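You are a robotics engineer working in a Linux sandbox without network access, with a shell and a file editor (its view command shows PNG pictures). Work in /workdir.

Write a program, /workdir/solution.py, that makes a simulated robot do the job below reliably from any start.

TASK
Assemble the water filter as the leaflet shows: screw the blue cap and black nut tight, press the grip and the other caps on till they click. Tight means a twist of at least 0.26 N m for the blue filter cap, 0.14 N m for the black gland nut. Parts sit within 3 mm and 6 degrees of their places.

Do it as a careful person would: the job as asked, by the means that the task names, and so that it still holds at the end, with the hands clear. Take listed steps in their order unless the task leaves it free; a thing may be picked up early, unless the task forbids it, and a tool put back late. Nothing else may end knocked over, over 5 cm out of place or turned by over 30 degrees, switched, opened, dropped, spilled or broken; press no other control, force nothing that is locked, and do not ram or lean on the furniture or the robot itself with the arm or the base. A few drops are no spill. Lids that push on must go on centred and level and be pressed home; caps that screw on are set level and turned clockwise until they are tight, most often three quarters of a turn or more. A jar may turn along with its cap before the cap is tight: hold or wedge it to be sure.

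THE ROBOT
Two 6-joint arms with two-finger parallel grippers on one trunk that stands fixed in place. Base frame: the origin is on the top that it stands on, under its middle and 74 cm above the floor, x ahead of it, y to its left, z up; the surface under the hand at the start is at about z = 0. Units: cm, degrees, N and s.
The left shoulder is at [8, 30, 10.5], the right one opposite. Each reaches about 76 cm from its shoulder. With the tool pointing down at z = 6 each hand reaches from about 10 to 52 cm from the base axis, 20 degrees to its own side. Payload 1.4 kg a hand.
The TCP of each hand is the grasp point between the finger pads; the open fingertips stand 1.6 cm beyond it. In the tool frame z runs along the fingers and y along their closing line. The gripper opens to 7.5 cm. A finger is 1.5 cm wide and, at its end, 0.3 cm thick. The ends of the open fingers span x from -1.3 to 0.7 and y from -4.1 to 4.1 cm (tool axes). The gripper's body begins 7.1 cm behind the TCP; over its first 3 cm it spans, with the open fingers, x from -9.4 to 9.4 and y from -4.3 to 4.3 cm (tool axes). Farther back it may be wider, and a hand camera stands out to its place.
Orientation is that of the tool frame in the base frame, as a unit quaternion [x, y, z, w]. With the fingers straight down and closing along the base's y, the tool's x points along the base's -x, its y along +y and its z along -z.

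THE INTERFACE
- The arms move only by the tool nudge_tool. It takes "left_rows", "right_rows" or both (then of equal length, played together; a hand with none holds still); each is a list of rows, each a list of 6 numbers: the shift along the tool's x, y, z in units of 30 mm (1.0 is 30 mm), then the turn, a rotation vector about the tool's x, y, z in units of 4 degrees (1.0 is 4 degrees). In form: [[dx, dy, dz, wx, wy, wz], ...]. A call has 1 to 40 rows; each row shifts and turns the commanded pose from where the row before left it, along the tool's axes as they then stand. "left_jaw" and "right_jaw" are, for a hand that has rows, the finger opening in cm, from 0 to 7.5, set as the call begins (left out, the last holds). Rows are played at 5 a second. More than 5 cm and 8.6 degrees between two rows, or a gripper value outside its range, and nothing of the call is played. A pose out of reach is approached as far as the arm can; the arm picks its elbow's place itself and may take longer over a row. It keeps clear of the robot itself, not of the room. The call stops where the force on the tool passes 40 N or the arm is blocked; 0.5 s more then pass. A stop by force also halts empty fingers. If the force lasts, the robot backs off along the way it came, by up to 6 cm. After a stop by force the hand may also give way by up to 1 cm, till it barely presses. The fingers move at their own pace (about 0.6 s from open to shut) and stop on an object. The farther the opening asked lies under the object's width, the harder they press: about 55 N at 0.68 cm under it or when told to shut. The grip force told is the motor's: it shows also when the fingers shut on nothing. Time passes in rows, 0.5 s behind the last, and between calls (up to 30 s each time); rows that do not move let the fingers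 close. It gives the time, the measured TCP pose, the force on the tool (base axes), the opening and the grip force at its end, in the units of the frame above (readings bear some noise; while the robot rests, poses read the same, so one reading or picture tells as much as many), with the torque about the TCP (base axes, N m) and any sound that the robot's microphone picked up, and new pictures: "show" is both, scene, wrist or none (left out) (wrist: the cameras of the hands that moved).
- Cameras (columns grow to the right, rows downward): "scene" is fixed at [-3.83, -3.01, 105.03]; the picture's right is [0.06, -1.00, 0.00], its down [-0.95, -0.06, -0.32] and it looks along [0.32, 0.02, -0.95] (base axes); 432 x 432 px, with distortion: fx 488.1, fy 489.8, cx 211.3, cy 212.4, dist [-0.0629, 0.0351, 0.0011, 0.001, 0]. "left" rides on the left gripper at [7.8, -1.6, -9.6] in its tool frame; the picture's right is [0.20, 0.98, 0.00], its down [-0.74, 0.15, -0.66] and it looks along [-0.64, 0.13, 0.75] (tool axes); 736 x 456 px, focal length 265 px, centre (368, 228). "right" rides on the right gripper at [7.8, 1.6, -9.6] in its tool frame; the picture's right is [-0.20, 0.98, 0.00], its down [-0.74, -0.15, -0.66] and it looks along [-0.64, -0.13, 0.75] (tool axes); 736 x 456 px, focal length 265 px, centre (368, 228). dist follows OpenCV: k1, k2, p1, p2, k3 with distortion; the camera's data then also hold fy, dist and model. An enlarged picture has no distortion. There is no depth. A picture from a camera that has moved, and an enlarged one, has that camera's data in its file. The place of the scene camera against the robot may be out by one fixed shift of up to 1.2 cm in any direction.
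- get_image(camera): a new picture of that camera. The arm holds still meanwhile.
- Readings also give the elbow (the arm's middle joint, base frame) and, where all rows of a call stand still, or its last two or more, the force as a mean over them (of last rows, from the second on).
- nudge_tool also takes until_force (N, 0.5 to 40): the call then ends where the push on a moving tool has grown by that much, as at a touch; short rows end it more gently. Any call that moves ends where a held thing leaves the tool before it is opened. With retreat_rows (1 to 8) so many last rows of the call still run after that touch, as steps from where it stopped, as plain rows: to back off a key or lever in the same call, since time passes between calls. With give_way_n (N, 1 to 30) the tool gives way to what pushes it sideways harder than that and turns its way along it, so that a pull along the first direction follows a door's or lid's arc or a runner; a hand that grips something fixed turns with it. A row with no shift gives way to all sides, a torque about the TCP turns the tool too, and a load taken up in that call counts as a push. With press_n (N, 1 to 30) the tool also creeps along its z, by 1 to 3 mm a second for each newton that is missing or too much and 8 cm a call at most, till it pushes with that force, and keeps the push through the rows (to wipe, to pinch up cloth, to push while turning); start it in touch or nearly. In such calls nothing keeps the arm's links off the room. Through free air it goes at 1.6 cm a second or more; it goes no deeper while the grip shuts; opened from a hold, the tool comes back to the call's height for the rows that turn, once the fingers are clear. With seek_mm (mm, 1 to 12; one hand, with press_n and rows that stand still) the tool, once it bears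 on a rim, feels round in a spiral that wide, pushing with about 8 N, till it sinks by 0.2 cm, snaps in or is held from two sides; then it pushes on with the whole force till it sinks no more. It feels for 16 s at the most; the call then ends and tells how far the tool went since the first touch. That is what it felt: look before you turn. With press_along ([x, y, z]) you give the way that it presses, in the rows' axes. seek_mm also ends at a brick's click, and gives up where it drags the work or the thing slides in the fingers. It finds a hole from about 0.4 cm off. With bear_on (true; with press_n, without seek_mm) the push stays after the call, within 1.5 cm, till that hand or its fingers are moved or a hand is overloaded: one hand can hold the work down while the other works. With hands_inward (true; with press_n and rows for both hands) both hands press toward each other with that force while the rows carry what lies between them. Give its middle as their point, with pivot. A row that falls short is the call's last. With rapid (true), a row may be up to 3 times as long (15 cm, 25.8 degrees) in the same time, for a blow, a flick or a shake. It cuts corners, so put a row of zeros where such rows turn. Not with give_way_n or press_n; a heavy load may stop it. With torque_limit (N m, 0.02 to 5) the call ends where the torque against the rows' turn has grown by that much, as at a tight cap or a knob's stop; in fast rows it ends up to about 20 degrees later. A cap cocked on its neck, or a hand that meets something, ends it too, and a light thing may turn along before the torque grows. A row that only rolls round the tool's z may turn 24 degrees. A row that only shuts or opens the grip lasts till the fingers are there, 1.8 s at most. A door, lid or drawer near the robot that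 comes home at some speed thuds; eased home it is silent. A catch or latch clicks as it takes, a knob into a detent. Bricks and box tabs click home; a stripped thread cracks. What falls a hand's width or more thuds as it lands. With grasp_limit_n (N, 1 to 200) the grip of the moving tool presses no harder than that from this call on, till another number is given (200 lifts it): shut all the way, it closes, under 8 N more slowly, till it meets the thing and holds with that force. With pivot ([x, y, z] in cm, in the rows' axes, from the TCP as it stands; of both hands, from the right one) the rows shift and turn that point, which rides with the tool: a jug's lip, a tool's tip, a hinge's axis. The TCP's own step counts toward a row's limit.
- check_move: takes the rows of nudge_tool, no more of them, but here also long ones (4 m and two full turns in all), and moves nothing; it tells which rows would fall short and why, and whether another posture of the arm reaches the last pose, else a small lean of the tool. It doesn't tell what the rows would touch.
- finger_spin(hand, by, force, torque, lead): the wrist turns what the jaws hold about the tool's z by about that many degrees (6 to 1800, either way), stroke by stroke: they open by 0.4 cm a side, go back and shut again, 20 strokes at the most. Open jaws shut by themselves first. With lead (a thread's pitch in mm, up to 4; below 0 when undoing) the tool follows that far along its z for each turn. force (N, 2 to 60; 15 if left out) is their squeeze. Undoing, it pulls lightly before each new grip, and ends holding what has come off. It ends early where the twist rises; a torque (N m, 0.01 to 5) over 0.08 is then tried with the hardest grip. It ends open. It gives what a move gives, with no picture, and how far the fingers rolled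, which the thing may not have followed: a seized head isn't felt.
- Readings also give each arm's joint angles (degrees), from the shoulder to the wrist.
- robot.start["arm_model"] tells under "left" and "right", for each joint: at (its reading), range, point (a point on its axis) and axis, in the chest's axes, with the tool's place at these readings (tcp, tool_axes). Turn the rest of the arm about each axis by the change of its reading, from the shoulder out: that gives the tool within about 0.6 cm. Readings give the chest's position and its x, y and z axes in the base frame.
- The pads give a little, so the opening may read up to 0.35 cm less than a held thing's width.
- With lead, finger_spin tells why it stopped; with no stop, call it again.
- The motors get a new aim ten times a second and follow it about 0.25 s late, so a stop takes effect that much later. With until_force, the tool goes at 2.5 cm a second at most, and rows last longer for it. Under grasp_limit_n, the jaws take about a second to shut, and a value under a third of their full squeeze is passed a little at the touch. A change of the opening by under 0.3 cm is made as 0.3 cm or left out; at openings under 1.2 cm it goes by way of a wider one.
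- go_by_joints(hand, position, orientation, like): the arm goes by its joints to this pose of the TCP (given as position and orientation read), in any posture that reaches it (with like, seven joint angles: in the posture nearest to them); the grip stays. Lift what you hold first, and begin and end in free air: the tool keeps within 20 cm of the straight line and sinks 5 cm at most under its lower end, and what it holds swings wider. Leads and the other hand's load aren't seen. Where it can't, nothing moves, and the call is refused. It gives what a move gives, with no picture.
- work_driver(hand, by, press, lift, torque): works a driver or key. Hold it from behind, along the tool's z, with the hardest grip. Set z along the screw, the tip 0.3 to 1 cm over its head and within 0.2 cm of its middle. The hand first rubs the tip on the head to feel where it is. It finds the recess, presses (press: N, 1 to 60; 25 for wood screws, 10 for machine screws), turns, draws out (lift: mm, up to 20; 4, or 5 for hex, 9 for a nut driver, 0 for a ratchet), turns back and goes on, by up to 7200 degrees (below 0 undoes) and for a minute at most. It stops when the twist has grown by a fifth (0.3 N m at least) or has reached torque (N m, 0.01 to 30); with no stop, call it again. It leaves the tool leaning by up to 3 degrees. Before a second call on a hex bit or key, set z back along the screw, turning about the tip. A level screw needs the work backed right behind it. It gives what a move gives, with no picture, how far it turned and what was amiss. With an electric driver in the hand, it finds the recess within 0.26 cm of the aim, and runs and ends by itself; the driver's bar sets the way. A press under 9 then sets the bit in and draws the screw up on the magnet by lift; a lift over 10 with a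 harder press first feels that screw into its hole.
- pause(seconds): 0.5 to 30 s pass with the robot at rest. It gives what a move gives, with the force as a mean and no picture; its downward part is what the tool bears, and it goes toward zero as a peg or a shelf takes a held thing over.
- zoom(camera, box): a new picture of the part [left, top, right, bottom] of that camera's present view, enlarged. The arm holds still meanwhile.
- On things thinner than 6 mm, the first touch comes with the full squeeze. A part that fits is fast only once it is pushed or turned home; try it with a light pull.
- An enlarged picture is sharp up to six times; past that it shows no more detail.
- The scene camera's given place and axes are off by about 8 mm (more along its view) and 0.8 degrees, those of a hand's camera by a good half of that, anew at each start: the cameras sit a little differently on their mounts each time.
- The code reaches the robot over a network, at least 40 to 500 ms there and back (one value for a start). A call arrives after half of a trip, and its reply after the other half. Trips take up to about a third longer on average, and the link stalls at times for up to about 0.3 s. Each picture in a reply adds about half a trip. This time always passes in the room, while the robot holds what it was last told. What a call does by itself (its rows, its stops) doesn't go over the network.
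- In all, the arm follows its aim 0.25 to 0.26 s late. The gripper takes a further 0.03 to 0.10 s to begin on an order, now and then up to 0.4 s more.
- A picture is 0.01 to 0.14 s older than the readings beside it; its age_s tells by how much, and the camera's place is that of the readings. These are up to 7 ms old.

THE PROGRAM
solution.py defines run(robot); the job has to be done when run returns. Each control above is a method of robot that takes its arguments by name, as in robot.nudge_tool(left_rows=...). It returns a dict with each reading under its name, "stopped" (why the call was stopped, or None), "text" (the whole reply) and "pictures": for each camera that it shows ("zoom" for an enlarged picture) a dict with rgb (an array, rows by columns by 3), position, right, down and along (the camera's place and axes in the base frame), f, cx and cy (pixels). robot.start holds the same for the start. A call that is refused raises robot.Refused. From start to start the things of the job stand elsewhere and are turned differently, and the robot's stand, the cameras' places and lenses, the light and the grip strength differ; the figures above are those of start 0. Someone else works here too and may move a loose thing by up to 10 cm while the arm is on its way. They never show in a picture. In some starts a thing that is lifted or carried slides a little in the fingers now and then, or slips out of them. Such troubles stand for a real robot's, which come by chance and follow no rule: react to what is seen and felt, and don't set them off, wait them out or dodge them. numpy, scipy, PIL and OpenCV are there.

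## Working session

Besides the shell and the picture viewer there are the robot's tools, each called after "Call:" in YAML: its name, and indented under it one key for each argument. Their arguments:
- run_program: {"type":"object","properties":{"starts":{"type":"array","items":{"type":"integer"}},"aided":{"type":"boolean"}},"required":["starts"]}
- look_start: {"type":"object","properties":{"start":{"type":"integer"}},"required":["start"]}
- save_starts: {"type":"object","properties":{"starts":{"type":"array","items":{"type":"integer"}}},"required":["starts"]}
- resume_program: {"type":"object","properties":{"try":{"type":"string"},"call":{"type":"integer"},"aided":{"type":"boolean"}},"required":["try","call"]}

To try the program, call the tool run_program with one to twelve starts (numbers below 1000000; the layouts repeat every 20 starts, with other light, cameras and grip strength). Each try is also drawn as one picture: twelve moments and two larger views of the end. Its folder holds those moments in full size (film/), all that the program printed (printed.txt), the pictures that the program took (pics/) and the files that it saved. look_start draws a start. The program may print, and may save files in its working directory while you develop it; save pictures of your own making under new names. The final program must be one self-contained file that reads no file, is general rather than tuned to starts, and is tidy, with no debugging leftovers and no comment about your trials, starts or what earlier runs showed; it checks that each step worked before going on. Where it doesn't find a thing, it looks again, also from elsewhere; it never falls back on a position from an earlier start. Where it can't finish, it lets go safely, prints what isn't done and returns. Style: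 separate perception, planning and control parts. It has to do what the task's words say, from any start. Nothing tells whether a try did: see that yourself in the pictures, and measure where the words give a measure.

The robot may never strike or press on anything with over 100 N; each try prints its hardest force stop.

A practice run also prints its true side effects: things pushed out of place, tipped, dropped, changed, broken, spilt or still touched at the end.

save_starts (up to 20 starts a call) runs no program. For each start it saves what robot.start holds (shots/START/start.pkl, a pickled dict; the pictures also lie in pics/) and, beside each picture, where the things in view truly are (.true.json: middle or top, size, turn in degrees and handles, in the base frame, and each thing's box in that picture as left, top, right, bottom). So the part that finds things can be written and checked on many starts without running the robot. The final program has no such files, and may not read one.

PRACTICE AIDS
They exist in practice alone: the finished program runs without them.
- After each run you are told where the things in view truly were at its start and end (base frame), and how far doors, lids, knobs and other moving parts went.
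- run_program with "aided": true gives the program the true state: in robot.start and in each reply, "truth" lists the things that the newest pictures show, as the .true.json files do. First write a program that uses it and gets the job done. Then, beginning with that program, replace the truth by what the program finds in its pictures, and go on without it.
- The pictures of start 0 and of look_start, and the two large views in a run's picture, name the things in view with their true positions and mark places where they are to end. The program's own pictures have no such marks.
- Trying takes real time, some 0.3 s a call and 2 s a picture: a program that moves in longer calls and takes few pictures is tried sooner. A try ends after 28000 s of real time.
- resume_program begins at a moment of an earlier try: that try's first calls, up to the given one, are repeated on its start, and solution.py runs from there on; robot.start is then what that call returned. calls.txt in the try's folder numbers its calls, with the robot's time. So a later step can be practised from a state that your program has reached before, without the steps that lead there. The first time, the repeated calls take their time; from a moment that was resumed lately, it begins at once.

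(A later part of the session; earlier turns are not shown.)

```bash
cd /workdir && cat src/g_grasp.py src/i_moves.py
```

```text
from src.f_look import *  # DEV
# =====================================================================================================================
# PLANNING: grasps
# =====================================================================================================================

PAD, TIP = np.array([0, 0, 1.3]), np.array([0.5, 0, 1.6])
SPINS = np.array([pose(R=rot(UP * a * DEG)) for a in range(0, 360, 10)])
HOVER, STANDOFF, JAW_ROOM, RELEASE_ROOM = 0.7, 4.0, 2.4, 1.0


def grasp(part, lean, height=None):
    """The part's pose in the tool frame, with the fingers leaning from its axis by so many degrees."""
    R = rot(Y * (math.pi + lean * DEG))
    return pose(PAD - R[:, 2] * (part.grip_at if height is None else height), R)


def grasps(part):
    """Ways to hold a part, each with a cost. A ring is held by its wall, with its hole to either side."""
    if part.wall:
        return [(shifted(grasp(part, lean, 0.5 + abs(lean) / 110), Y * side * (part.radius - part.wall / 2)), abs(lean) / 12)
                for lean in range(-10, 26, 5) for side in (1, -1)]
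    best = 5 if part.mirror else 17
    return [(grasp(part, lean), abs(lean - best) / 20) for lean in range(-10, 66, 5)]


def between_pads(part, in_hand, meant):
    """The part's pose in the tool frame once the closing fingers have centred it."""
    axis, held = unit(in_hand[:3, 2] * (1, 0, 1)), apply(in_hand, UP * part.grip_at)
    return aligned(meant, (held[0], meant[1, 3], held[2]) - axis * part.grip_at, axis)


def backed_off(T, by):
    """Hand poses drawn back, half along the fingers and half upward."""
    T = np.array(T)
    T[..., :3, 3] += by * unit(UP - T[..., :3, 2])
    return T


def raised(T, by):
    T = np.array(T)
    T[..., 2, 3] += by
    return T


def comfort(arm, ways, gap, things, least=0.12):
    """Rates ways (n x k poses of the hand) by joint leeway and free room; -inf where one isn't passable."""
    score, n = np.full(len(ways), -np.inf), np.arange(len(ways))
    q, leeway = arm.postures(ways[:, 0])
    room = np.full(len(ways), 9.0)
    for k in range(ways.shape[1]):
        if k:
            q, more = arm.postures(ways[n, k])
            leeway = np.minimum(leeway, more)
        n, q, leeway, room = (a[leeway > 2 * LIMIT_MARGIN] for a in (n, q, leeway, room))
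        if not len(n):
            return score
        balls = arm.balls(q, gap, load=False)
        room = np.minimum(room, np.minimum(clearance(balls, things), clearance(balls[:, :FINGERS_FROM], things) - 0.5))
    score[n] = np.where(room > least, np.minimum(leeway / DEG, 15) / 10 + 1.5 * np.minimum(room, 1), -np.inf)
    return score


def release_height(part, in_hand):
    """How low the part's foot can go before the fingertips come down on what takes it."""
    if part.rest:
        return part.seat
    tips = apply(inv(in_hand), [(0.62, 0, 1.6), (-0.55, 0, 1.6)])[:, 2].min()
    return max(part.seat, part.entry + 0.2 - tips)


def fitting_scores(arm, part, in_hand, things):
    """Rates each spin of the part about its axis for putting it in its place."""
    low = release_height(part, in_hand)
    levels = [low, (low + part.over) / 2, max(part.over, low) + HOVER + 0.8]
    ways = np.stack([pose((*part.site, z)) @ SPINS @ inv(in_hand) for z in levels], axis=1)
    ways = np.concatenate([ways, backed_off(ways[:, :1], 3.0)], axis=1)
    return comfort(arm, ways, part.width + RELEASE_ROOM, things, 0.05)


def handling_scores(arm, part, poses, in_hand, things):
    """Rates each of many poses for taking the part up from it, or setting it down in it, with this grasp."""
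    hands = poses @ inv(in_hand)
    ways = np.stack([hands, backed_off(hands, 1.5), backed_off(hands, STANDOFF), raised(hands, 3.0)], axis=1)
    return comfort(arm, ways, min(part.width + JAW_ROOM, 7.5), things)


@dataclass
class Plan:
    """A way to get hold of a part: the arm, the part's pose in its tool frame, and the hand's pose."""

    score: float = -np.inf
    arm: Arm = None
    in_hand: np.ndarray = None
    hand: np.ndarray = None

    def __bool__(self):
        return bool(self.score > -np.inf)

    def __lt__(self, other):
        return self.score < other.score


def picking_plan(arm, part, T, in_hand, things):
    scores, hands = handling_scores(arm, part, T @ SPINS, in_hand, things), T @ SPINS @ inv(in_hand)
    for missed in part.misses:
        scores -= 2.0 * ((hands[:, :3, :3] * missed[:3, :3]).sum((1, 2)) > 1 + 2 * math.cos(35 * DEG))
    return Plan(scores.max(), arm, in_hand, hands[scores.argmax()])


def direct_plan(arms, part, T, things):
    """The best grasp with which one hand can both take the part from the pose T and put it in its place."""
    best = Plan()
    for arm, (in_hand, cost) in itertools.product(arms, grasps(part)):
        plan = picking_plan(arm, part, T, in_hand, things)
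        if plan:
            plan.score += fitting_scores(arm, part, in_hand, things).max() - cost
            best = max(best, plan)
    return best


def free_spots(arm, part, things, count=12):
    """Places on the board or the table with room for the part, between the arm and the pump body."""
    room = math.hypot(part.radius, part.height / 2) + 1.2
    disc = np.array([(r * math.cos(a), r * math.sin(a), 0.5) for r in (0, room / 2, room) for a in np.arange(12) * 30 * DEG])
    spots = np.array([(x, y, z) for x, z in ((-13.5, 0), (-2.5, BOARD_TOP), (3, BOARD_TOP), (8.5, BOARD_TOP))
                      for y in range(-38, 39, 4) if not z or over_board(np.array([x, y])) > room - 1])
    spots = spots[np.min([thing.gap(spots[:, None] + disc) for thing in things], axis=(0, 2)) > 0.45]
    handy = 0.6 * apply(arm.work, arm.chain.points[0]) * (0.2, 1, 0)
    return spots[np.argsort(np.linalg.norm(spots - handy, axis=1) - 3 * spots[:, 2])[:count]]


def laid(part, spots, lean):
    """Poses in which the part touches the top at each spot, leaning by so many degrees toward each bearing."""
    T = pose(R=rot(Y * lean * DEG))
    T = shifted(T, -part.middle(T) * (1, 1, 0) - UP * apply(T, part.corners)[:, 2].min())
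    return np.concatenate([pose(spot) @ SPINS @ T for spot in spots])


def lean_of(in_hand):
    return math.degrees(math.atan2(-in_hand[0, 2], -in_hand[2, 2]))


def setting_plan(arms, arm, part, in_hand, things):
    """Where to set a held part down so that the next grasp is a better one: upright if it can be, else on its side.

    Returns a rating, the pose in which to let go and the pose into which the part then settles."""
    spots, held = free_spots(arm, part, things), lean_of(in_hand)
    sign, steady = math.copysign(1, held), math.degrees(math.atan2(part.width, part.height)) - 18
    for rest in ((0, 90 * sign) if abs(held) > 40 else (0,)) if len(spots) else ():
        settled = laid(part, spots, rest)
        leans = [rest + sign * off for off in range(0, 31, 10) if off <= max(steady, 0) and -50 < held - rest - sign * off < 70]
        if not leans:
            continue
        poses = np.array([laid(part, spots, lean) for lean in leans])
        scores = np.array([handling_scores(arm, part, each, in_hand, things) - abs(lean - rest) / 12
                           for lean, each in zip(leans, poses)])
        if rest:
            scores += np.max([handling_scores(arm, part, settled @ SPINS[18 * (lean * sign < 0)], grasp(part, lean), things)
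                              - abs(lean) / 8 for lean in (-50, -45, 45, 55, 60, 65)], axis=0)
        for _ in range(4):
            level, k = np.unravel_index(scores.argmax(), scores.shape)
            if scores[level, k] > -np.inf and (rest or direct_plan(arms, part, settled[k], things)):
                return scores[level, k], poses[level, k], settled[k]
            scores.reshape(len(leans), len(spots), -1)[:, k // len(SPINS)] = -np.inf
    return -np.inf, None, None


def any_setting(arm, part, in_hand, things):
    """A pose in which the held part can be let go on a free spot, however it then falls; or None."""
    spots = free_spots(arm, part, things)
    if not len(spots):
        return None
    poses = np.concatenate([laid(part, spots, lean_of(in_hand) - pitch) for pitch in (0, 20, 40)])
    scores = handling_scores(arm, part, poses, in_hand, things) + poses[:, 2, 2]
    return poses[scores.argmax()] if scores.max() > -np.inf else None


def turning_plan(arms, part, things):
    """The best grasp for taking up a part that has to be set down once more before it can be put in."""
    best = Plan()
    for arm, sign in itertools.product(arms, (1, -1)):
        plans = (picking_plan(arm, part, part.T, grasp(part, sign * lean), things) for lean in range(0, 181, 5))
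        for plan in itertools.islice(filter(None, plans), 0, 5, 2):
            plan.score += setting_plan(arms, arm, part, plan.in_hand, things)[0]
            best = max(best, plan)
    return best


def pushing_plan(arms, part, things):
    """The best way to press on top of a part in its place with the fingertips."""
    best = Plan()
    for arm, lean in itertools.product(arms, range(10, 46, 5)):
        in_hand = shifted(grasp(part, lean, part.shoulder), TIP - PAD)
        hands = part.T @ SPINS @ inv(in_hand)
        scores = comfort(arm, np.stack([raised(hands, z) for z in (-0.5, 1, 3)], axis=1), part.straddle, things, 0.05)
        best = max(best, Plan(scores.max() - lean / 20, arm, in_hand, hands[scores.argmax()]))
    return best


def stroke_plan(arms, part, things):
    """The grasp with which a hand can turn a cap the farthest clockwise in one stroke, and how far that is."""
    best, reach = Plan(), 0
    for arm in arms:
        for lean in range(0, 36, 5):
            in_hand = grasp(part, lean)
            hands = pose((*part.site, part.rest)) @ SPINS @ inv(in_hand)
            ways = np.stack([hands, raised(hands, part.seat - part.rest), backed_off(hands, 2.5)], axis=1)
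            free = comfort(arm, ways, part.width + RELEASE_ROOM, things, 0.1) > -np.inf
            for k in np.flatnonzero(free):
                steps = min(int(np.argmin(np.r_[np.roll(free, -k - 1)[::-1], False])) - 1, 19)
                score = steps - abs(lean - 10) / 6
                if score > best.score and steps > 2:
                    best, reach = Plan(score, arm, in_hand, hands[k]), steps * 10 * DEG
    return best, reach
from src.h_eyes import *  # DEV
# =====================================================================================================================
# CONTROL: getting about
# =====================================================================================================================

PARKED = np.radians([(outward, -15, 95, 65, 90, 0) for outward in (0, -30, -55)])
ARMS_APART = 1.5


class Mover:
    def __init__(self, rig, bench, eyes):
        self.rig, self.bench, self.eyes = rig, bench, eyes
        self.seeds = itertools.count()

    def other_balls(self, arm):
        other = self.rig.other(arm)
        return other.balls(other.q[None])[0] + (0, 0, 0, ARMS_APART)

    def room(self, arm, gap=None):
        return clearance(arm.balls(arm.q[None], gap), self.bench.obstacles())[0]

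    def get_clear(self, arm):
        """Draws the hand straight back from whatever it is close to. A held part is lifted straight out."""
        if arm.held is None and arm.grip > 8:
            self.rig.jaw(arm, arm.gap + RELEASE_ROOM + 0.4)
        way = way_out(arm, arm.q, self.bench.obstacles())
        if len(way) > 1:
            self.rig.follow(arm, way[1:], 1.5, 4.0)

    def travel(self, arm, q, shoo=True):
        """Takes the arm to a posture round all that is in the way, slowly where it is tight. Returns whether it found a way."""
        other, things = self.rig.other(arm), self.bench.obstacles()
        way_in = way_out(arm, q, things)[::-1]
        balls = arm.balls(way_in[[0, -1]])
        if shoo and clearance(balls, [], self.other_balls(arm)).min() < 3:
            self.park(other, balls.reshape(-1, 4))
        if clearance(arm.balls(way_in), things, self.other_balls(arm)).min() < 0.05:
            return False
        self.get_clear(arm)
        path = find_path(arm, way_in[0], things, self.other_balls(arm))
        if path is None:
            return shoo and self.travel(other, PARKED[-1], False) and self.travel(arm, q, False)
        pace = np.clip(clearance(arm.balls(path), things) / 4, 0.45, 1) * (1 if arm.held is None else 0.75)
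        stopped = self.rig.follow(arm, path, 4.2 * pace, 7.8 * pace)
        if len(way_in) > 1 and not stopped and np.abs(arm.q - way_in[0]).max() < 5 * DEG:
            stopped = self.rig.follow(arm, way_in[1:], 1.5, 4.0)
        if stopped or np.abs(arm.q - q).max() > 5 * DEG:
            raise Trouble(f"the {arm.side} arm was held up on its way: {stopped}")
        return True

    def park(self, arm, keep_off=None):
        """Takes the arm up out of the way, and as far outward as it takes to keep off the other arm or these balls."""
        room = clearance(arm.balls(PARKED), [], self.other_balls(arm) if keep_off is None else keep_off)
        q = PARKED[np.minimum(room, 5).argmax()]
        return np.abs(arm.q - q).max() < 3 * DEG or self.travel(arm, q, False)

    def go(self, arm, T, jaw=None):
        """Takes the hand to a pose. The fingers get the opening `jaw` in free air, before they leave."""
        if jaw is not None and abs(min(jaw, 7.5) - arm.gap) > 0.3:
            self.get_clear(arm)
            if min(self.room(arm, gap) for gap in np.linspace(arm.gap, min(jaw, 7.5), 4)) < 0.4:
                self.park(arm)
            self.rig.jaw(arm, jaw)
        q, leeway = arm.postures(T[None])
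        if leeway[0] < 0 or not self.travel(arm, q[0]):
            raise Trouble(f"the {arm.side} arm finds no way")

    def settle(self, arm, goal, point, tolerance=0.07, tries=3):
        """Moves straight to the goal, and takes up what friction leaves over at a point of the tool."""
        for _ in range(tries):
            self.rig.straight(arm, goal, 1.0, 3.0)
            miss = twist_between(arm.T, goal, apply(arm.T, point))
            LOG("settle", miss[:3], miss[3:] / DEG, arm.force)  # DBG
            if norm(miss[:3]) < tolerance and norm(miss[3:]) < 0.8 * DEG:
                break

    def look_at(self, arm, points, distance, elevation, screens, cost=None, keep_off=None):
        """Takes the arm to where its camera sees the points well past the screens. Returns whether there is such a place."""
        target = np.mean(points, axis=0)
        q, cameras = viewpoints(arm, target, distance, elevation, 5000, next(self.seeds))
        camera = arm.T @ arm.mount
        seen = apply(inv(camera), target)
        if (distance[0] < seen[2] < distance[1] and norm(seen[:2] / seen[2] - (0, -0.35)) < 0.45
                and elevation[0] < 90 - angle(camera[:3, 3] - target, UP) / DEG < elevation[1]):
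            q, cameras = np.vstack([q, arm.q]), np.vstack([cameras, camera[None]])
        eyes = cameras[:, :3, 3]
        costs = 0.25 * np.abs(q - arm.q).sum(1) - 0.5 * np.all(q == arm.q, axis=1) + (0 if cost is None else cost(eyes))
        rated = []
        for k in np.argsort(costs)[:400]:
            if len(rated) > 3 and costs[k] > min(rated)[0]:
                break
            if clearance(arm.balls(q[k][None]), self.bench.obstacles(), keep_off)[0] > 2.0:
                hidden = np.mean(cast(screens, eyes[k], unit(points - eyes[k]))[0] < np.linalg.norm(points - eyes[k], axis=1) - 0.3)
                if hidden < 0.8:
                    rated.append((costs[k] + 4 * hidden, k))
        for _, k in sorted(rated)[:5]:
            if np.all(q[k] == arm.q) or self.travel(arm, q[k], keep_off is None):
                return True
        return False
```

```bash
cd /workdir && cat src/b_shapes.py src/h_eyes.py
```

```text
from src.a_geom import *  # DEV
# =====================================================================================================================
# SHAPES: the fixtures, the parts and the hand. The work frame has its origin on the table under the pump body's middle.
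# =====================================================================================================================

BOARD_TOP, FLOOR, RIM, INLET_RIM = 1.5, 3.3, 11.0, 6.1
BIG, PUMP, INLET = (0, -5.6), (0, 1.8), (0, 7.0)
CORE_STAND, PISTON_STAND, BALL_STAND, GASKET_STAND, EMPTY_STAND = (9, -26), (9, 17), (-4, 16), (-3, -17), (9, -17)


def socket(inner, outer, low, high, at):
    return Lathe(GREY, [(outer, low), (outer, high - 0.03), (inner + 0.12, high), (inner, high - 0.12), (inner, low)], at)


def nest_side(corners):
    return Hull(WOOD, [(x, y, z) for x, y, top in corners for z in (BOARD_TOP, top)])


NEST = ((4.07, 10.07, 2.9), (3.06, 9.06, 2.9), (2.83, 8.85, 2.5))
BOARD = Thing([box(WOOD, (-7.5, 13.5), (-44, 44), (0, BOARD_TOP), GREEN)]
              + [nest_side([(s * x, t * y, z) for x, y, z in NEST for t in (1, -1)]) for s in (1, -1)]
              + [nest_side([(t * x, s * y, z) for x, y, z in NEST for t in (1, -1)]) for s in (1, -1)]
              + [socket(2.05, 2.6, BOARD_TOP, 2.65, EMPTY_STAND), socket(0.96, 1.5, BOARD_TOP, 3.46, CORE_STAND),
                 socket(1.06, 1.56, BOARD_TOP, 3.02, PISTON_STAND),
                 Lathe(GREY, [(0.66, BOARD_TOP), (0.66, 2.57), (0.3, 2.57)], BALL_STAND)]
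              + [box(WOOD, np.add(GASKET_STAND[0], xs), np.add(GASKET_STAND[1], (-2.25, 2.25)), (BOARD_TOP, 2.3))
                 for xs in ((-1.65, -0.9), (0.9, 1.65))])
BODY = Thing([Hull(GREY, [(s * x, t * y, z) for x, y, z in ((2.78, 8.77, BOARD_TOP), (2.78, 8.77, 3.05), (2.6, 8.6, FLOOR))
                          for s in (1, -1) for t in (1, -1)]),
              box(GREY, (-0.4, 0.4), (-3.1, 0.3), (FLOOR, 8.08)), socket(2.04, 2.55, FLOOR, RIM, BIG),
              socket(1.05, 1.6, FLOOR, RIM, PUMP), socket(1.06, 1.6, FLOOR, INLET_RIM, INLET)])
LEAFLET = Thing([Hull(GREY, [(x, y, z) for x, z in ((0, 0), (15, 26.5), (16, 0)) for y in (-21, 21)])])

# In the base frame: the table, the camera's post, and where a leaflet that hasn't been seen yet may stand.
TABLE = Thing([box(WOOD, (-25, 80), (-95, 75), (-3, 0))])
POST = Thing([box(OTHER, (-10, 6), (-8, 8), (0, 100))])
BACK_OF_TABLE = Thing([Hull(OTHER, [(x, y, z) for x, z in ((43, 0), (53, 27), (80, 27), (80, 0)) for y in (-50, 40)])])


def over_board(point):
    """How far a point lies within the board's outline."""
    return float(np.min((10.5, 44) - np.abs(point[:2] - (3, 0))))


def finger_section(z, thickness):
    back = 1.6 - z
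    return [(x, y, z) for x in (0.62, -0.55 - 0.9 * back) for y in (0.041 * back - 0.02, thickness)]


FINGER = [np.array(finger_section(1.6, 0.26) + finger_section(-0.95, 0.66)),
          np.array(finger_section(-0.95, 0.66) + finger_section(-5.15, 2.35) + finger_section(-5.9, 2.35))]
PALM = box(DARK, (-9.4, 0.9), (-6.3, 6.3), (-10, -5.9))
FINGER_BALLS = [(x, y, z, r) for z, y, r, xs in (
    (1.42, 0.13, 0.2, (0.45, -0.45)), (0.9, 0.2, 0.25, (0.42, -0.3, -0.95)), (0.2, 0.29, 0.3, (0.36, -0.6, -1.5)),
    (-0.7, 0.4, 0.38, (0.28, -1, -2.2)), (-1.8, 0.62, 0.58, (0.1, -1.5, -2.9)), (-3.1, 0.9, 0.85, (-0.1, -2, -3.8)),
    (-4.9, 1.35, 1.3, (-0.4, -3, -5.5)), (-6, 1.35, 1.4, (-8.3,))) for x in xs]


def hand_solids(gap):
    return [Hull(DARK, (piece + (0, gap / 2, 0)) * (1, s, 1)) for s in (1, -1) for piece in FINGER]


def hand_balls(side, gap):
    """Balls (x, y, z, radius) in the tool frame that cover the wrist, the camera and the fingers."""
    y = -1.6 if side == "left" else 1.6
    balls = [(-4.4, 0, z, 3.4) for z in (-18, -14.5, -11)] + [(-8, 0, -10, 2.4)]
    balls += [(8.7, 1.1 * y, -10.7, 2.9), (4.4, 0.7 * y, -11.5, 1.4), (1.2, 0.4 * y, -11.8, 1.4)]
    balls += [(x, y, -7.7, 2.2) for x in (-7.9, -4.4, -0.9) for y in (-3.3, 0, 3.3)]
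    return np.array(balls + [(x, s * (gap / 2 + y), z, r) for s in (1, -1) for x, y, z, r in FINGER_BALLS], float)


def peg(radius, low, high, bevel):
    return [(0, low), (radius - bevel, low), (radius, low + bevel), (radius, high - bevel), (radius - bevel, high), (0, high)]


def spout(colour, radius, low, high):
    return Lathe([colour, colour, colour, GREY],
                 [(radius, low), (radius, high - 0.13), (radius - 0.13, high), (0.27, high), (0, high)])


@dataclass(eq=False)
class Part:
    """A part of the filter. Its own frame has the origin at its foot and z along its axis.

    It is gripped `grip_at` above its foot. Its foot comes in from the side at the height `over`, meets what takes it at
    `entry`, comes to lie at `rest` and ends at `seat`. `onto` is the earlier part that takes it, if the body doesn't."""

    name: str
    colour: int
    solids: list
    grip_at: float
    site: tuple
    over: float
    entry: float
    seat: float
    rest: float = None
    finish: str = "slide"
    onto: object = None
    stand: tuple = None
    wall: float = None      # a ring is held by its wall, which is this thick
    twist: float = None     # N m at which it is tight
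    grain: float = 0.0      # pitch of a pattern on its face
    squeeze: float = 200    # N
    mirror: bool = False    # its look tells too little to measure it by
    wobbles: bool = False   # it may lean in its place
    marks: tuple = None     # heights at which it shows its colour, if not all over
    reversible: bool = False
    shoulder: float = None  # height of the face that can be pushed on, if not its top
    straddle: float = 0.0   # finger opening for that push

    def __post_init__(self):
        self.height, self.radius = max(s.high for s in self.solids), max(s.radius for s in self.solids)
        self.width = self.wall or 2 * max(s.radius for s in self.solids if s.low <= self.grip_at <= s.high)
        self.balls = np.vstack([solid.balls() for solid in self.solids])
        self.corners = np.vstack([solid.balls(0.0)[:, :3] for solid in self.solids])
        self.T = None if self.stand is None else pose(self.stand)
        self.shoulder = self.shoulder or self.height
        self.in_hand, self.last_seen = None, None
        self.upheld = self.stand is not None    # it is in its stand or at its place, not on the board or the table
        self.placed, self.fast, self.turned = False, False, 0.0
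        self.misses = []                        # poses of a hand in which it could not be taken

    @property
    def done(self):
        return self.placed and (self.fast or self.finish == "slide")

    def thing(self, T=None):
        return Thing(self.solids, self.T if T is None else T)

    def middle(self, T=None):
        return apply(self.T if T is None else T, UP * self.height / 2)

    def balls_in_hand(self):
        return np.c_[apply(self.in_hand, self.balls[:, :3]), self.balls[:, 3]]


def leaflet_parts():
    """The parts in the leaflet's order."""
    cartridge = Part("cartridge", BLUE, [Lathe(
        [BLUE, BLUE, BLUE, CREAM, BLUE, BLUE, BLUE, BLUE, CREAM, BLUE],
        [(0, 0), (1.86, 0), (1.97, 0.11), (1.97, 0.68), (1.97, 8.27), (1.97, 9.1), (1.06, 9.1), (0.94, 8.98), (0.94, 8.27),
         (0.94, 0.6), (0, 0.6)])], 7.6, BIG, RIM, RIM, FLOOR, marks=(0.4, 8.8), straddle=2.6)
    core = Part("carbon core", DARK, [Lathe(DARK, peg(0.885, 0, 9.7, 0.12))], 8.1, BIG, 12.4, 12.4, 3.9, onto=cartridge,
                stand=(*CORE_STAND, BOARD_TOP), reversible=True)
    gasket = Part("gasket", RED, [Lathe(RED, [(2.06, 0), (2.5, 0), (2.5, 0.57), (2.14, 0.57), (2.06, 0.47), (2.06, 0)])],
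                  0.58, BIG, 13.6, 12.4, RIM, onto=cartridge, stand=(*GASKET_STAND, 2.3), wall=0.5, reversible=True,
                  straddle=4.3)
    blue = Part("blue cap", BLUE, [
        Lathe(BLUE, [(0, 3.6), (2.04, 3.6), (2.04, 1.6), (2.6, 1.6), (2.6, 0.1), (2.7, 0), (2.93, 0), (2.93, 3.96),
                     (2.73, 4.16), (0.59, 4.16)]), spout(BLUE, 0.59, 4.16, 6.17)],
        2.4, BIG, 13.6, 12.3, 10.03, 10.63, "screw", twist=0.26)
    orange = Part("orange cap", ORANGE, [Lathe(ORANGE, [(0, 1.55), (0.65, 1.55), (0.65, 0.1), (0.75, 0), (0.99, 0),
                                                        (0.99, 1.55), (0.99, 1.74), (0.84, 1.89), (0, 1.89)])],
                  0.95, BIG, 16.2, 16.2, 14.77, 14.87, "click", onto=blue)
    strainer = Part("strainer", GREY, [Lathe(
        [GREY, OTHER, OTHER, MESH, OTHER, GREY, GREY],
        [(0, 0), (0.88, 0), (1, 0.12), (1, 0.45), (1, 3.35), (1, 3.68), (0.88, 3.8), (0, 3.8)])],
        2.9, INLET, INLET_RIM, INLET_RIM, FLOOR, grain=0.17, marks=(0.2, 3.7), reversible=True)
    yellow = Part("yellow cap", YELLOW, [
        Lathe(YELLOW, [(0, 1.87), (1.1, 1.87), (1.1, 0.89), (1.65, 0.89), (1.65, 0.1), (1.75, 0), (1.95, 0), (1.95, 2.15),
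                       (1.8, 2.3), (0.48, 2.3)]), spout(YELLOW, 0.48, 2.3, 4.1)],
        1.2, INLET, 7.1, 6.2, 5.32, 5.42, "click", shoulder=2.3, straddle=1.9)
    ball = Part("valve ball", GREY, [Lathe(OTHER, [(round(0.7 * math.sin(a), 4), 0.7 - 0.7 * math.cos(a))
                                                   for a in np.linspace(0, math.pi, 11)])],
                0.74, PUMP, RIM, RIM, FLOOR, stand=(*BALL_STAND, 2.4), squeeze=18, mirror=True, reversible=True)
    piston = Part("piston", GREY, [Lathe(GREY, peg(1.0, 0, 1.22, 0.1)),
                                   Lathe([OTHER, GREY, GREY], [(0.5, 1.22), (0.5, 11.08), (0.38, 11.2), (0, 11.2)])],
                  8.0, PUMP, RIM, RIM, 4.8, stand=(*PISTON_STAND, BOARD_TOP), wobbles=True, marks=(0.6,))
    nut = Part("black nut", DARK, [Lathe(DARK, [(0.55, 1.8), (0.55, 1.05), (1.66, 1.05), (1.66, 0), (1.91, 0), (1.91, 1.8),
                                                (0.55, 1.8)])],
               0.95, PUMP, 16.0, 14.95, 10.0, 10.6, "screw", onto=piston, twist=0.14)
    grip = Part("red grip", RED, [Lathe(RED, [(0, 1.25), (0.55, 1.25), (0.55, 0), (1.91, 0), (1.91, 1.58), (1.55, 2.04),
                                              (0.78, 2.29), (0, 2.3)])],
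                0.85, PUMP, 16.0, 16.0, 14.75, 14.85, "click", onto=piston)
    return [cartridge, core, gasket, blue, orange, strainer, yellow, ball, piston, nut, grip]
from src.g_spot import *  # DEV
# =====================================================================================================================
# PERCEPTION: what is known of the bench, and measuring with the hands' cameras
# =====================================================================================================================

class Bench:
    """Where everything is believed to be, in the work frame."""

    def __init__(self):
        self.parts = leaflet_parts()
        self.base = np.eye(4)
        self.leaflet = None
        self.board_found = False
        self.unknown_height = 13.0

    @property
    def furniture(self):
        return [TABLE.at(self.base), POST.at(self.base)] + ([] if self.leaflet is None else [LEAFLET.at(self.leaflet)])

    @property
    def ground(self):
        return [BOARD] + self.furniture[:1] + self.furniture[2:]

    def landmarks(self, without=None):
        return [BOARD, BODY] + [part.thing() for part in self.parts if part.placed and not part.wobbles and part is not without]

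    def loose(self, without=None):
        return [part.thing() for part in self.parts
                if part.T is not None and (part.wobbles or not part.placed) and part is not without]

    def things(self, without=None):
        return self.furniture + (self.landmarks(without) + self.loose(without) if self.board_found else [])

    def obstacles(self, without=None):
        """The things, and the room that things not yet found may take up."""
        unknown = [BACK_OF_TABLE.at(self.base)] if self.leaflet is None else []
        if self.unknown_height:
            unknown.append(Thing([box(OTHER, (12, 80), (-90, 70), (0, self.unknown_height))], self.base))
        return self.things(without) + unknown

    def at_site(self, part):
        return part.upheld and part.T is not None and norm(part.T[:2, 3] - part.site) < 2

    def mouth(self, part):
        """The middle of the opening, or of the pin's end, that takes the part."""
        if part.onto is None:
            return np.r_[part.site, part.entry]
        return apply(part.onto.T, UP * part.onto.height)


class Eyes:
    def __init__(self, rig, bench):
        self.rig, self.bench = rig, bench

    def hands(self, without=None):
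        arms = self.rig.arms.values()
        return [arm.hand() for arm in arms] + [arm.held.thing(arm.carried()) for arm in arms if arm.held not in (None, without)]

    def others(self, part):
        return self.bench.things(part) + self.hands(part)

    def find_mount(self, arm):
        """Measures where the camera sits, from the look of its own fingers."""
        tips = apply(arm.T, [(0, s * (arm.gap / 2 + 1), z) for s in (1, -1) for z in (2.5, -3)])
        views = [self.rig.picture(arm), self.rig.picture(arm, zoom_box(arm, tips, 0.6))]
        for view in views:
            view.T, view.labels = arm.told_mount, np.uint8(np.where(cv2.blur(view.rgb, (3, 3)).max(2) < 90, DARK, OTHER))
        scenes, fits = [(view, [Thing([PALM])]) for view in views], []
        for seed, shift in enumerate(sorted(itertools.product((0, 1.3, -1.3), repeat=3), key=norm)):
            fingers = Thing(hand_solids(arm.gap), pose(shift))
            fits.append(Fit([fingers], scenes[:1], shift, spread(0.6, 0.5)).search(seed).refine())
            fit = max(fits, key=lambda each: each.score)
            if seed > 2 and fit.support > 0.62:
                break
        fit.scenes = scenes
        fit.refine((4, 3, 2, 1.5, 1.2))
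        arm.mount = inv(fit.T) @ arm.told_mount
        DBG("mount", arm.side, fit)  # DBG
        return fit.support > 0.45

    def board_fit(self, arm, view, tries, slack=1.0):
        prior = arm.pose_doubt() * 1.5 + spread(0.05 * slack, 0.1 * slack)
        scene = (view, self.bench.furniture + self.bench.loose() + self.hands())
        return best_fit(self.bench.landmarks(), [scene], arm.T[:3, 3], prior, tries, 0.7)

    def locate(self, arm, tries=3):
        """Takes a whole picture, and learns from the board in it where the hand truly is."""
        view = self.rig.picture(arm)
        fit = self.board_fit(arm, view, tries)
        DBG("locate", arm.side, fit)  # DBG
        arm.located = fit.support > (0.5 if fit.count > 50 else 0.72) and fit.count > 20
        if not arm.located and fit.points > 120:
            fit = self.board_fit(arm, view, 8, 14)
            DBG("relocate", arm.side, fit)  # DBG
            arm.located = fit.support > 0.6 and fit.count > 80
            arm.doubt = arm.doubt + 0.3 * arm.first_doubt * arm.located
        if arm.located:
            arm.learn(inv(fit.motion) @ arm.T, fit.prior, fit.cov)
            view.T = arm.T @ arm.mount
        return view

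    def close_up(self, arm, points, pad=0.8):
        return self.rig.picture(arm, zoom_box(arm, points, pad))

    def examine(self, arm, part, view, pixel, least):
        """Takes a close look at what a whole view shows at a pixel. Returns the part's pose, if it is the part."""
        things = self.bench.things(part)
        poses = rest_poses(part, view, pixel, things)
        if part.T is not None:
            poses.insert(0, (part.T, BOARD_TOP * (apply(part.T, part.corners)[:, 2].min() > BOARD_TOP / 2)))
        if not poses:
            return None
        close = self.close_up(arm, [part.middle(T) for T, _ in poses], math.hypot(part.radius, part.height / 2) + 0.8)
        fit = make_out(part, (close, self.others(part)), poses, things)
        DBG("examine", part.name, fit)  # DBG
        LOG("   made out", part.middle(fit.T), tilt(fit.T) / DEG)  # DBG
        return fit.T if convincing(part, fit, least) else None

    def recognise(self, arm, part, view):
        """Makes out anew how a loose part lies, from near by. Returns whether it is still there."""
        mark = apply(part.T, UP * (part.marks[-1] if part.marks else part.height / 2))
        part.T = self.examine(arm, part, view, view.project(mark), 0.6)
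        return part.T is not None

    def refit(self, arm, part):
        """Measures a part that should be about where it was. Returns whether it is there."""
        view = self.close_up(arm, apply(part.T, part.corners), 1.3)
        level = tilt(part.T) < 3 * DEG
        prior = part_spread(part.T, (0.4, 0.4, 0.1 if level else 0.3), 0.7 if level else 3)
        fit = part_fit(part, part.T, [(view, self.others(part))], part.middle(), prior)
        DBG("refit", part.name, fit)  # DBG
        part.T = fit.T if fit.support > 0.5 else None
        return part.T is not None

    def in_hand(self, arm, slack):
        """Measures anew how the held part sits in the fingers."""
        part = arm.held
        view = self.close_up(arm, apply(arm.carried(), part.corners))
        turn = frame_change(arm.T[:3, :3])
        prior = turn @ spread((0.25, 0.08, 0.25), (1, 4, 1)) @ turn.T * slack ** 2
        fit = part_fit(part, arm.carried(), [(view, self.others(part))], apply(arm.T, PAD), prior)
        DBG("inhand", part.name, fit)  # DBG
        if fit.support > 0.45:
            part.in_hand = inv(arm.T) @ fit.T
        return fit.support > 0.45

    def at_work(self, arms, part, T):
        """Close views of a part at the pose T and of what takes it, each squared with the assembly's own edges."""
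        mouth, onto = self.bench.mouth(part), part.onto
        reach = 2.6 if part.site == BIG else 1.7
        rim = np.array([(*np.add(part.site, (x, y)), z) for x in (-reach, reach) for y in (-reach, reach)
                        for z in (mouth[2], min(mouth[2], RIM + 1.5 * (part.site == BIG)) - 2)])
        corners = apply(T, part.corners)
        points = np.vstack([rim, corners[corners[:, 2] > rim[:, 2].min()]])
        views = []
        for arm in arms:
            view = self.close_up(arm, points, 0.5)
            scene = (view, self.bench.furniture + self.bench.loose(part) + self.hands(part) + [part.thing(T)])
            fit = best_fit(self.bench.landmarks(part), [scene], mouth, spread(0.12, 0.25))
            DBG("square", arm.side, fit)  # DBG
            if fit.support > 0.35:
                view.T = inv(fit.motion) @ view.T
            views.append(view)
        if onto is not None and onto.wobbles and T[2, 3] > part.entry:
            others = self.bench.things(onto) + self.hands(part) + [part.thing(T)]
            fit = part_fit(onto, onto.T, [(view, others) for view in views], onto.T[:3, 3], part_spread(onto.T, 0.02, 3), 4)
            DBG("pin", onto.name, fit)  # DBG
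            if fit.support > 0.4:
                onto.T = fit.T
        return [(view, self.others(part)) for view in views]

    def compare(self, holder, watchers, slack=1.0):
        """Measures the held part against what takes it, from all these cameras. Returns its pose, or None."""
        part = holder.held
        scenes = self.at_work([holder] + watchers, part, holder.carried())
        T = holder.carried()
        for doubt, enough in ((slack, 0.4), (4.0, 0.5)):
            fit = part_fit(part, T, scenes, apply(holder.T, PAD), part_spread(T, 0.2 * doubt, 2 * doubt))
            DBG("compare", part.name, fit)  # DBG
            if fit.support > enough:
                part.in_hand = inv(holder.T) @ fit.T
                return fit.T
        return None

    def inspect(self, arms, part, guess):
        """Measures a part that was put in its place and let go. Returns its pose, or None."""
        scenes = self.at_work(arms, part, guess)
        if part.wobbles:
            fit = part_fit(part, guess, scenes, guess[:3, 3], part_spread(guess, (0.04, 0.04, 0.7), 3), 5)
        else:
            fit = part_fit(part, guess, scenes, apply(guess, UP * part.height * 0.8), part_spread(guess, (0.15, 0.15, 0.5), 2), 4)
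        DBG("inspect", part.name, fit)  # DBG
        return fit.T if fit.support > 0.4 else None
```

```bash
cd /workdir && cat t23.py && cat ed.py && sed -n 1,265p src/c_vision.py
```

```text
# make_out on all recorded examine scenes whose fit lay near the layout's true place
from sc import *
import src.g_spot as G_
from src.g_spot import *
import sys,tr,pickle
G_.LOG=lambda *a:LOOK.__setitem__(0,a[1:]); LOOK=[0]
NAMES={'cartridge':'cartridge','blue cap':'blue','orange cap':'orange','strainer':'strainer','yellow cap':'yellow','black nut':'nut','red grip':'grip'}
k=int(sys.argv[1]); tag=sys.argv[2]; only=sys.argv[3] if len(sys.argv)>3 else None; out={}; ims=[]
import off
GA={}
for j,(run,n,kind,nm,T,S) in enumerate(scenes('02[2-9]_*',only,('examine',))):
    if j%2!=k: continue
    s=int(run.split('start')[1]); TR=tr.truth(s); b=np.r_[TR['filter pump body']['centre'][:2],0]
    t=[v for q,v in TR.items() if NAMES.get(nm,'#') in q.split()]
    if not t: continue
    p=P[nm]; c=np.array(t[0]['centre'])-b; tl=t[0]['tilt']; v,o=S[0]
    if run not in GA:
        cks=glob.glob(f'runs/{run}/ck_*.pkl'); L=load(run,False)
        GA[run]=({a.side:a.gains for a in off.ck(run,int(cks[0].split('_')[-1][:-4])).arms} if cks and run[:3]>'022' else None,[kw.get('camera') for _,kw,_ in L])
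    if GA[run][0] is None: continue
    v=View(dict(rgb=v.rgb,f=v.f,cx=v.centre[0]+.5,cy=v.centre[1]+.5),v.T,GA[run][0][GA[run][1][n]])
    real=norm(p.middle(T)-c)<1.8
    things=[x for x in o if not(len(x.solids)==5 and isinstance(x.solids[0],Hull) and x.solids[0].colours[0]==DARK)]
    mark=apply(T,UP*(p.marks[-1] if p.marks else p.height/2))
    poses=rest_poses(p,v,v.project(mark)+np.random.default_rng(n).normal(size=2)*.15*v.f/norm(mark-v.eye),things)
    if not poses: continue
    t0=time.time(); fit=make_out(p,(v,o),poses,things); LOOK[0]=None; ok=convincing(p,fit,.6); tt=tilt(fit.T)/DEG; e=norm(p.middle(fit.T)-c)
    bad=real and (e>1.2 or min(abs(tt-tl),abs(180-tt-tl) if p.reversible else 999)>8 or not ok) or (not real and ok)
    out[run,n]=(nm,real,ok,tt,tl,e,fit.score,fit.support)
    if bad or (nm=='orange cap' and tl==90):
        print(run[-3:],n,nm,'real' if real else 'other',ok,'tilt',round(tt),tl,'e',round(e,2),'sc',round(fit.score,2),'sup',round(fit.support,2),fit.T[:3,2],np.array(LOOK[0] or [],float),f'{time.time()-t0:.1f}s',flush=True)
        im=crop(v,p.thing(fit.T),o,300); cv2.putText(im,f'{run[-3:]} {n} {nm} {tt:.0f}/{tl} {ok}',(3,15),0,.5,(0,0,255),1); ims.append(im)
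print(len(out),'scenes'); pickle.dump(out,open(f'v/t23_{tag}{k}.pkl','wb'))
if ims: mont(ims,6,f'v/{"ab"[k]}.jpg')
def sub(f,a,b):
    s=open(f).read(); assert s.count(a)==1,(f,a,s.count(a)); open(f,'w').write(s.replace(a,b))
from src.a_geom import *  # DEV
# =====================================================================================================================
# PERCEPTION: pictures, and fitting shapes to their edges
# =====================================================================================================================

TURNS = 8


def colour_labels(rgb, gains):
    """Names the colour of each pixel, after the camera's cast is taken out."""
    smooth = cv2.GaussianBlur(rgb.astype(np.float32), (0, 0), 0.8) * np.float32(gains) / 255
    hue, sat, val = cv2.split(cv2.cvtColor(smooth, cv2.COLOR_RGB2HSV))
    hue = np.where(hue > 300, hue - 360, hue)
    labels = np.full(hue.shape, GREY, np.uint8)
    lit = val > 0.07
    for colour, low, high, least in ((GREEN, 100, 195, 0.075), (WOOD, 18, 45, 0.18), (WOOD, 45, 85, 0.09),
                                     (BLUE, 200, 245, 0.38), (RED, -20, 11, 0.35), (ORANGE, 11, 33, 0.52),
                                     (YELLOW, 36, 51, 0.52), (YELLOW, 51, 72, 0.32)):
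        labels[lit & (hue >= low) & (hue < high) & (sat > least)] = colour
    return labels


class View:
    """A picture with the pose T of its camera (x to the right, y down, z ahead)."""

    def __init__(self, picture, T, gains=(1, 1, 1)):
        self.rgb = np.asarray(picture["rgb"])
        self.f, self.centre = picture["f"], np.array([picture["cx"], picture["cy"]]) - 0.5
        self.size = np.array(self.rgb.shape[1::-1])
        self.T, self.gains = T, gains
        self.labels = colour_labels(self.rgb, gains)
        self.tone = cv2.GaussianBlur(np.sqrt(self.rgb.astype(np.float32) + 12), (0, 0), 0.8)
        self._edge_distance = None

    @property
    def eye(self):
        return self.T[:3, 3]

    def without_grain(self, grain, point):
        """The view made so coarse that a pattern of this pitch (cm) near the point no longer shows."""
        shrink = 2.0 * norm(point - self.eye) / max(grain * self.f, 1e-9)
        if shrink >= 1:
            return self
        rgb = cv2.resize(cv2.GaussianBlur(self.rgb, (0, 0), 0.45 / shrink), None, fx=shrink, fy=shrink,
                         interpolation=cv2.INTER_AREA)
        cx, cy = (self.centre + 0.5) * shrink
        return View({"rgb": rgb, "f": self.f * shrink, "cx": cx, "cy": cy}, self.T, self.gains)

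    def project(self, points):
        q = apply(inv(self.T), points)
        return q[..., :2] / np.maximum(q[..., 2:], 1e-3) * self.f + self.centre

    def rays(self, pixels):
        q = (np.asarray(pixels, float) - self.centre) / self.f
        return unit(np.concatenate([q, np.ones_like(q[..., :1])], -1)) @ self.T[:3, :3].T

    def on_level(self, pixels, z):
        rays = self.rays(pixels)
        return self.eye + rays * ((z - self.eye[2]) / np.minimum(rays[..., 2:], -1e-3))

    def inside(self, pixels, margin=3):
        return np.all((pixels >= margin) & (pixels <= self.size - 1 - margin), axis=-1)

    def flow(self, points):
        """How each point's pixel moves with the point (n x 2 x 3)."""
        q = apply(inv(self.T), points)
        J = np.zeros((len(q), 2, 3))
        J[:, 0, 0] = J[:, 1, 1] = 1
        J[:, :, 2] = -q[:, :2] / q[:, 2:]
        return J @ self.T[:3, :3].T * (self.f / q[:, 2])[:, None, None]

    def lookup(self, image, pixels, layer=None):
        u = np.clip((pixels[..., 0] + 0.5).astype(int), 0, self.size[0] - 1)
        v = np.clip((pixels[..., 1] + 0.5).astype(int), 0, self.size[1] - 1)
        return image[v, u] if layer is None else image[layer, v, u]

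    def edge_distance(self):
        """For each of TURNS directions, the distance of each pixel from an edge that faces that way."""
        if self._edge_distance is None:
            tone = cv2.GaussianBlur(self.tone, (0, 0), 0.7)
            gx, gy = cv2.Sobel(tone, cv2.CV_32F, 1, 0) / 8, cv2.Sobel(tone, cv2.CV_32F, 0, 1) / 8
            edges = cv2.Canny((gx * 1000).astype(np.int16), (gy * 1000).astype(np.int16), 70, 140, L2gradient=True) > 0
            facing = np.arctan2(2 * (gx * gy).sum(2), (gx * gx - gy * gy).sum(2)) * TURNS / (2 * math.pi)
            self._edge_distance = np.stack([
                np.minimum(cv2.distanceTransform(
                    np.uint8(~(edges & (np.abs((facing - k + TURNS / 2) % TURNS - TURNS / 2) < 0.95))), cv2.DIST_L2, 3),
                    60) * 4 for k in range(TURNS)]).astype(np.uint8)
        return self._edge_distance


def alike(seen, meant):
    """Whether a pixel's label is what a surface of the colour `meant` shows."""
    return (seen == meant) | ((meant == DARK) & (seen == GREY)) | ((meant == CREAM) & ((seen == WOOD) | (seen == GREY)))


class Outline:
    """The edges of some things that a view should show, where the other things don't hide them."""

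    def __init__(self, view, things, others, about, spacing=5.0):
        points, tangents, smooth = [], [], []
        for thing in things:
            eye = apply(inv(thing.T), view.eye)
            for solid in thing.solids:
                p, t, s = solid.edges(eye, spacing * max(norm(solid.centre - eye), 8) / view.f)
                points.append(apply(thing.T, p)), tangents.append(t @ thing.T[:3, :3].T), smooth.append(s)
        points, tangents, smooth = (np.concatenate(c) for c in (points, tangents, smooth))
        keep = view.inside(view.project(points)) & ((points - view.eye) @ view.T[:3, 2] > 2)
        points, tangents, smooth = points[keep], tangents[keep], smooth[keep]
        pixels, flow = view.project(points), view.flow(points)
        normals = unit(np.einsum("nij,nj->ni", flow, tangents))[:, ::-1] * (1, -1)
        depth = np.linalg.norm(points - view.eye, axis=1)
        beside = np.array([-3.0, -0.5, 0.5, 3.0])[:, None, None] * normals + pixels
        far, colour, which = (a.reshape(4, -1) for a in cast(things + others, view.eye, view.rays(beside.reshape(-1, 2))))
        slack = 0.08 + 2 * depth / view.f
        nearest, farthest = far[1:3].min(0), far[1:3].max(0)
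        keep = (farthest > depth - slack) & ~((which >= len(things)) & (far < depth - 0.5)).any(0)
        keep &= (nearest < depth + 3 * slack) & (~smooth | (farthest > depth + 0.5))
        self.points, self.pixels, self.normals = points[keep], pixels[keep], normals[keep]
        self.colours = colour[1:3, keep]
        self.border = (farthest > depth + 0.3)[keep] | (self.colours[0] != self.colours[1])
        arms = self.points - about
        self.flow = np.concatenate([flow[keep], np.cross(arms[:, None], flow[keep])], axis=2)
        self.view = view

    def __len__(self):
        return len(self.points)

    def colour_step(self, pixels, normals, colours, reach):
        """+1 where the colours on both sides of an edge are as meant, -1 where they are swapped."""
        before, after = (self.view.lookup(self.view.labels, pixels + s * reach * normals) for s in (-1, 1))
        return (alike(before, colours[0]) * 1.0 - alike(after, colours[0]) + alike(after, colours[1])
                - alike(before, colours[1])) / np.maximum((colours > OTHER).sum(0), 1)

    def score(self, twists, width, most=260):
        """How well the picture bears out the outline, for each of many twists."""
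        pick = np.linspace(0, len(self) - 1, min(most, len(self))).astype(int)
        normals = self.normals[pick]
        pixels = self.pixels[pick] + (twists @ self.flow[pick].reshape(-1, 6).T).reshape(len(twists), -1, 2)
        layer = np.round(np.arctan2(normals[:, 1], normals[:, 0]) * TURNS / math.pi).astype(int) % TURNS
        near = np.exp(-0.5 * (np.arange(256) / 4 / width) ** 2)[self.view.lookup(self.view.edge_distance(), pixels, layer)]
        step = self.colour_step(pixels, normals, self.colours[:, pick], 1 + 1.5 * width)
        return ((near * np.where(self.border[pick], 1, 0.6) + step) * self.view.inside(pixels, 0)).sum(1) * len(self) / len(pick)

    def measure(self, width):
        """For each point: how far along its normal the picture's edge lies, and how clear that edge is."""
        reach = math.ceil(2.5 * width + 1.5)
        offsets = np.arange(-reach, reach + 0.1, 0.5)
        lines = self.pixels[:, None] + offsets[:, None] * self.normals[:, None]
        across = self.normals[:, None, ::-1] * (1, -1)
        tone = sum(cv2.remap(self.view.tone, (lines + s * across).astype(np.float32), None, cv2.INTER_LINEAR,
                             borderMode=cv2.BORDER_REPLICATE) for s in (-1.2, 0, 1.2)) / 3
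        slope = np.linalg.norm(tone[:, 2:] - tone[:, :-2], axis=2)
        left, mid, right = slope[:, :-2], slope[:, 1:-1], slope[:, 2:]
        places = offsets[2:-2] + 0.25 * (right - left) / np.maximum(2 * mid - left - right, 1e-6)
        clear = np.where((mid > left) & (mid >= right), np.clip((mid - 0.08) / (mid + 0.35), 0, 1), 0)
        step = self.colour_step(lines[:, 2:-2], self.normals[:, None], self.colours[:, :, None], 2.0)
        clear = clear * (1 + 0.7 * step)
        best = np.argmax(clear * np.exp(-0.5 * (offsets[2:-2] / (1.3 * width)) ** 2), axis=1)
        rows = np.arange(len(self))
        clear = clear[rows, best]
        return np.where(clear > 0, places[rows, best], 0), clear


class Fit:
    """Moves things, all as one, till their edges lie on those of one or more views."""

    def __init__(self, things, scenes, about, prior):
        self.things, self.scenes = things, scenes
        self.about, self.prior = np.asarray(about, float), prior
        self.size_doubt = 0.012 if len(things) == 1 else 0.001
        self.twist = np.zeros(6)
        self.cov = prior
        self.support, self.count, self.points, self.score = 0.0, 0, 0, -math.inf

    @property
    def motion(self):
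        return twisted(np.eye(4), self.twist, self.about)

    @property
    def T(self):
        return self.motion @ self.things[0].T

    @property
    def merit(self):
        """The score, less a little for straying from the first guess."""
        return self.score - 0.006 * self.twist @ np.linalg.solve(self.prior, self.twist)

    def outlines(self, spacing=5.0):
        moved = [thing.at(self.motion @ thing.T) for thing in self.things]
        found = (Outline(view, moved, others, self.about + self.twist[:3], spacing) for view, others in self.scenes)
        return [outline for outline in found if len(outline)]

    def advance(self, step):
        self.twist = np.r_[self.twist[:3] + step[:3], rotvec(rot(step[3:]) @ rot(self.twist[3:]))]

    def search(self, seed=0, samples=700, rounds=7):
        """Looks for the best match anywhere within the prior, from coarse to fine."""
        rng = np.random.default_rng(seed)
        cov, stiffness = self.prior * 1.3, np.linalg.inv(self.prior)
        for _ in range(rounds):
            outlines = self.outlines(7.0)
            if not outlines:
                break
            flow = np.concatenate([np.einsum("ni,nij->nj", o.normals, o.flow) for o in outlines])
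            width = max(1.2, 0.4 * math.sqrt(np.median(np.einsum("ni,ij,nj->n", flow, cov, flow))))
            steps = rng.standard_normal((samples, 6)) @ np.linalg.cholesky(cov + 1e-12 * np.eye(6)).T
            steps[0] = 0
            total = steps + self.twist
            scores = sum(o.score(steps, width) for o in outlines) / len(flow)
            order = np.argsort(0.006 * np.einsum("ni,ij,nj->n", total, stiffness, total) - scores)
            elite = steps[order[:samples // 25]]
            middle = np.average(elite, axis=0, weights=1 / np.arange(1, len(elite) + 1))
            cov = 0.15 * cov + (elite - middle).T @ (elite - middle) / len(elite)
            self.advance(middle)
            self.score, self.points = scores[order[0]], len(flow)
            if width <= 1.2:
                break
        return self

    def refine(self, widths=(2.5, 1.8, 1.2, 1.0)):
        """Pulls the outline onto the nearest edges. A size that is slightly off isn't taken for a change of distance."""
        stiffness = np.linalg.inv(block_diag(self.prior, self.size_doubt ** 2))
        for width in widths:
            outlines = self.outlines()
            if not outlines:
                self.support, self.count = 0.0, 0
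                break
            J = np.concatenate([np.einsum("ni,nij->nj", o.normals, o.flow) for o in outlines])
            points = np.concatenate([o.points for o in outlines])
            J = np.c_[J, (J[:, :3] * (points - points.mean(0))).sum(1)]
            miss, clear = (np.concatenate(c) for c in zip(*(o.measure(width) for o in outlines)))
            step = np.zeros(7)
            for scale in (1.0, 0.7, 0.5, 0.5):
                weight = clear / (1 + ((miss - J @ step) / (scale * width + 0.2)) ** 2) ** 2 / max(1.0, len(J) / 60)
                H = J.T @ (J * weight[:, None]) * 4 + stiffness
                step = np.linalg.solve(H, J.T @ (weight * miss) * 4 - stiffness[:, :6] @ self.twist)
            self.advance(step[:6])
            border = np.concatenate([o.border for o in outlines])
            held = (np.abs(miss - J @ step) < 1.2) & (clear > 0.15)
            self.cov, self.count = np.linalg.inv(H)[:6, :6], int(held.sum())
            self.support = float(np.average(held, weights=np.where(border, 1, 0.4)))
            self.score, self.points = sum(o.score(step[None, :6], 1.2)[0] for o in outlines) / len(J), len(J)
        return self


def best_fit(things, scenes, about, prior, tries=2, enough=0.75):
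    """The best of a fit from the given pose and of searches round it."""
    fits = [Fit(things, scenes, about, prior).refine()]
    for seed in range(tries):
        fits.append(Fit(things, scenes, about, prior).search(seed).refine())
        if fits[-1].support > enough:
            break
    return max(fits, key=lambda fit: fit.merit)


def part_fit(part, T, scenes, about, prior, tries=3):
    scenes = [(view.without_grain(part.grain, about), others) for view, others in scenes]
    return best_fit([part.thing(T)], scenes, about, prior, tries)


def part_spread(T, shift, lean):
    """The covariance of a round part's pose: its spin about its own axis is no unknown."""
    cov = spread(shift, (lean, lean, 0.01))
    cov[3:, 3:] = T[:3, :3] @ cov[3:, 3:] @ T[:3, :3].T
    return cov
```

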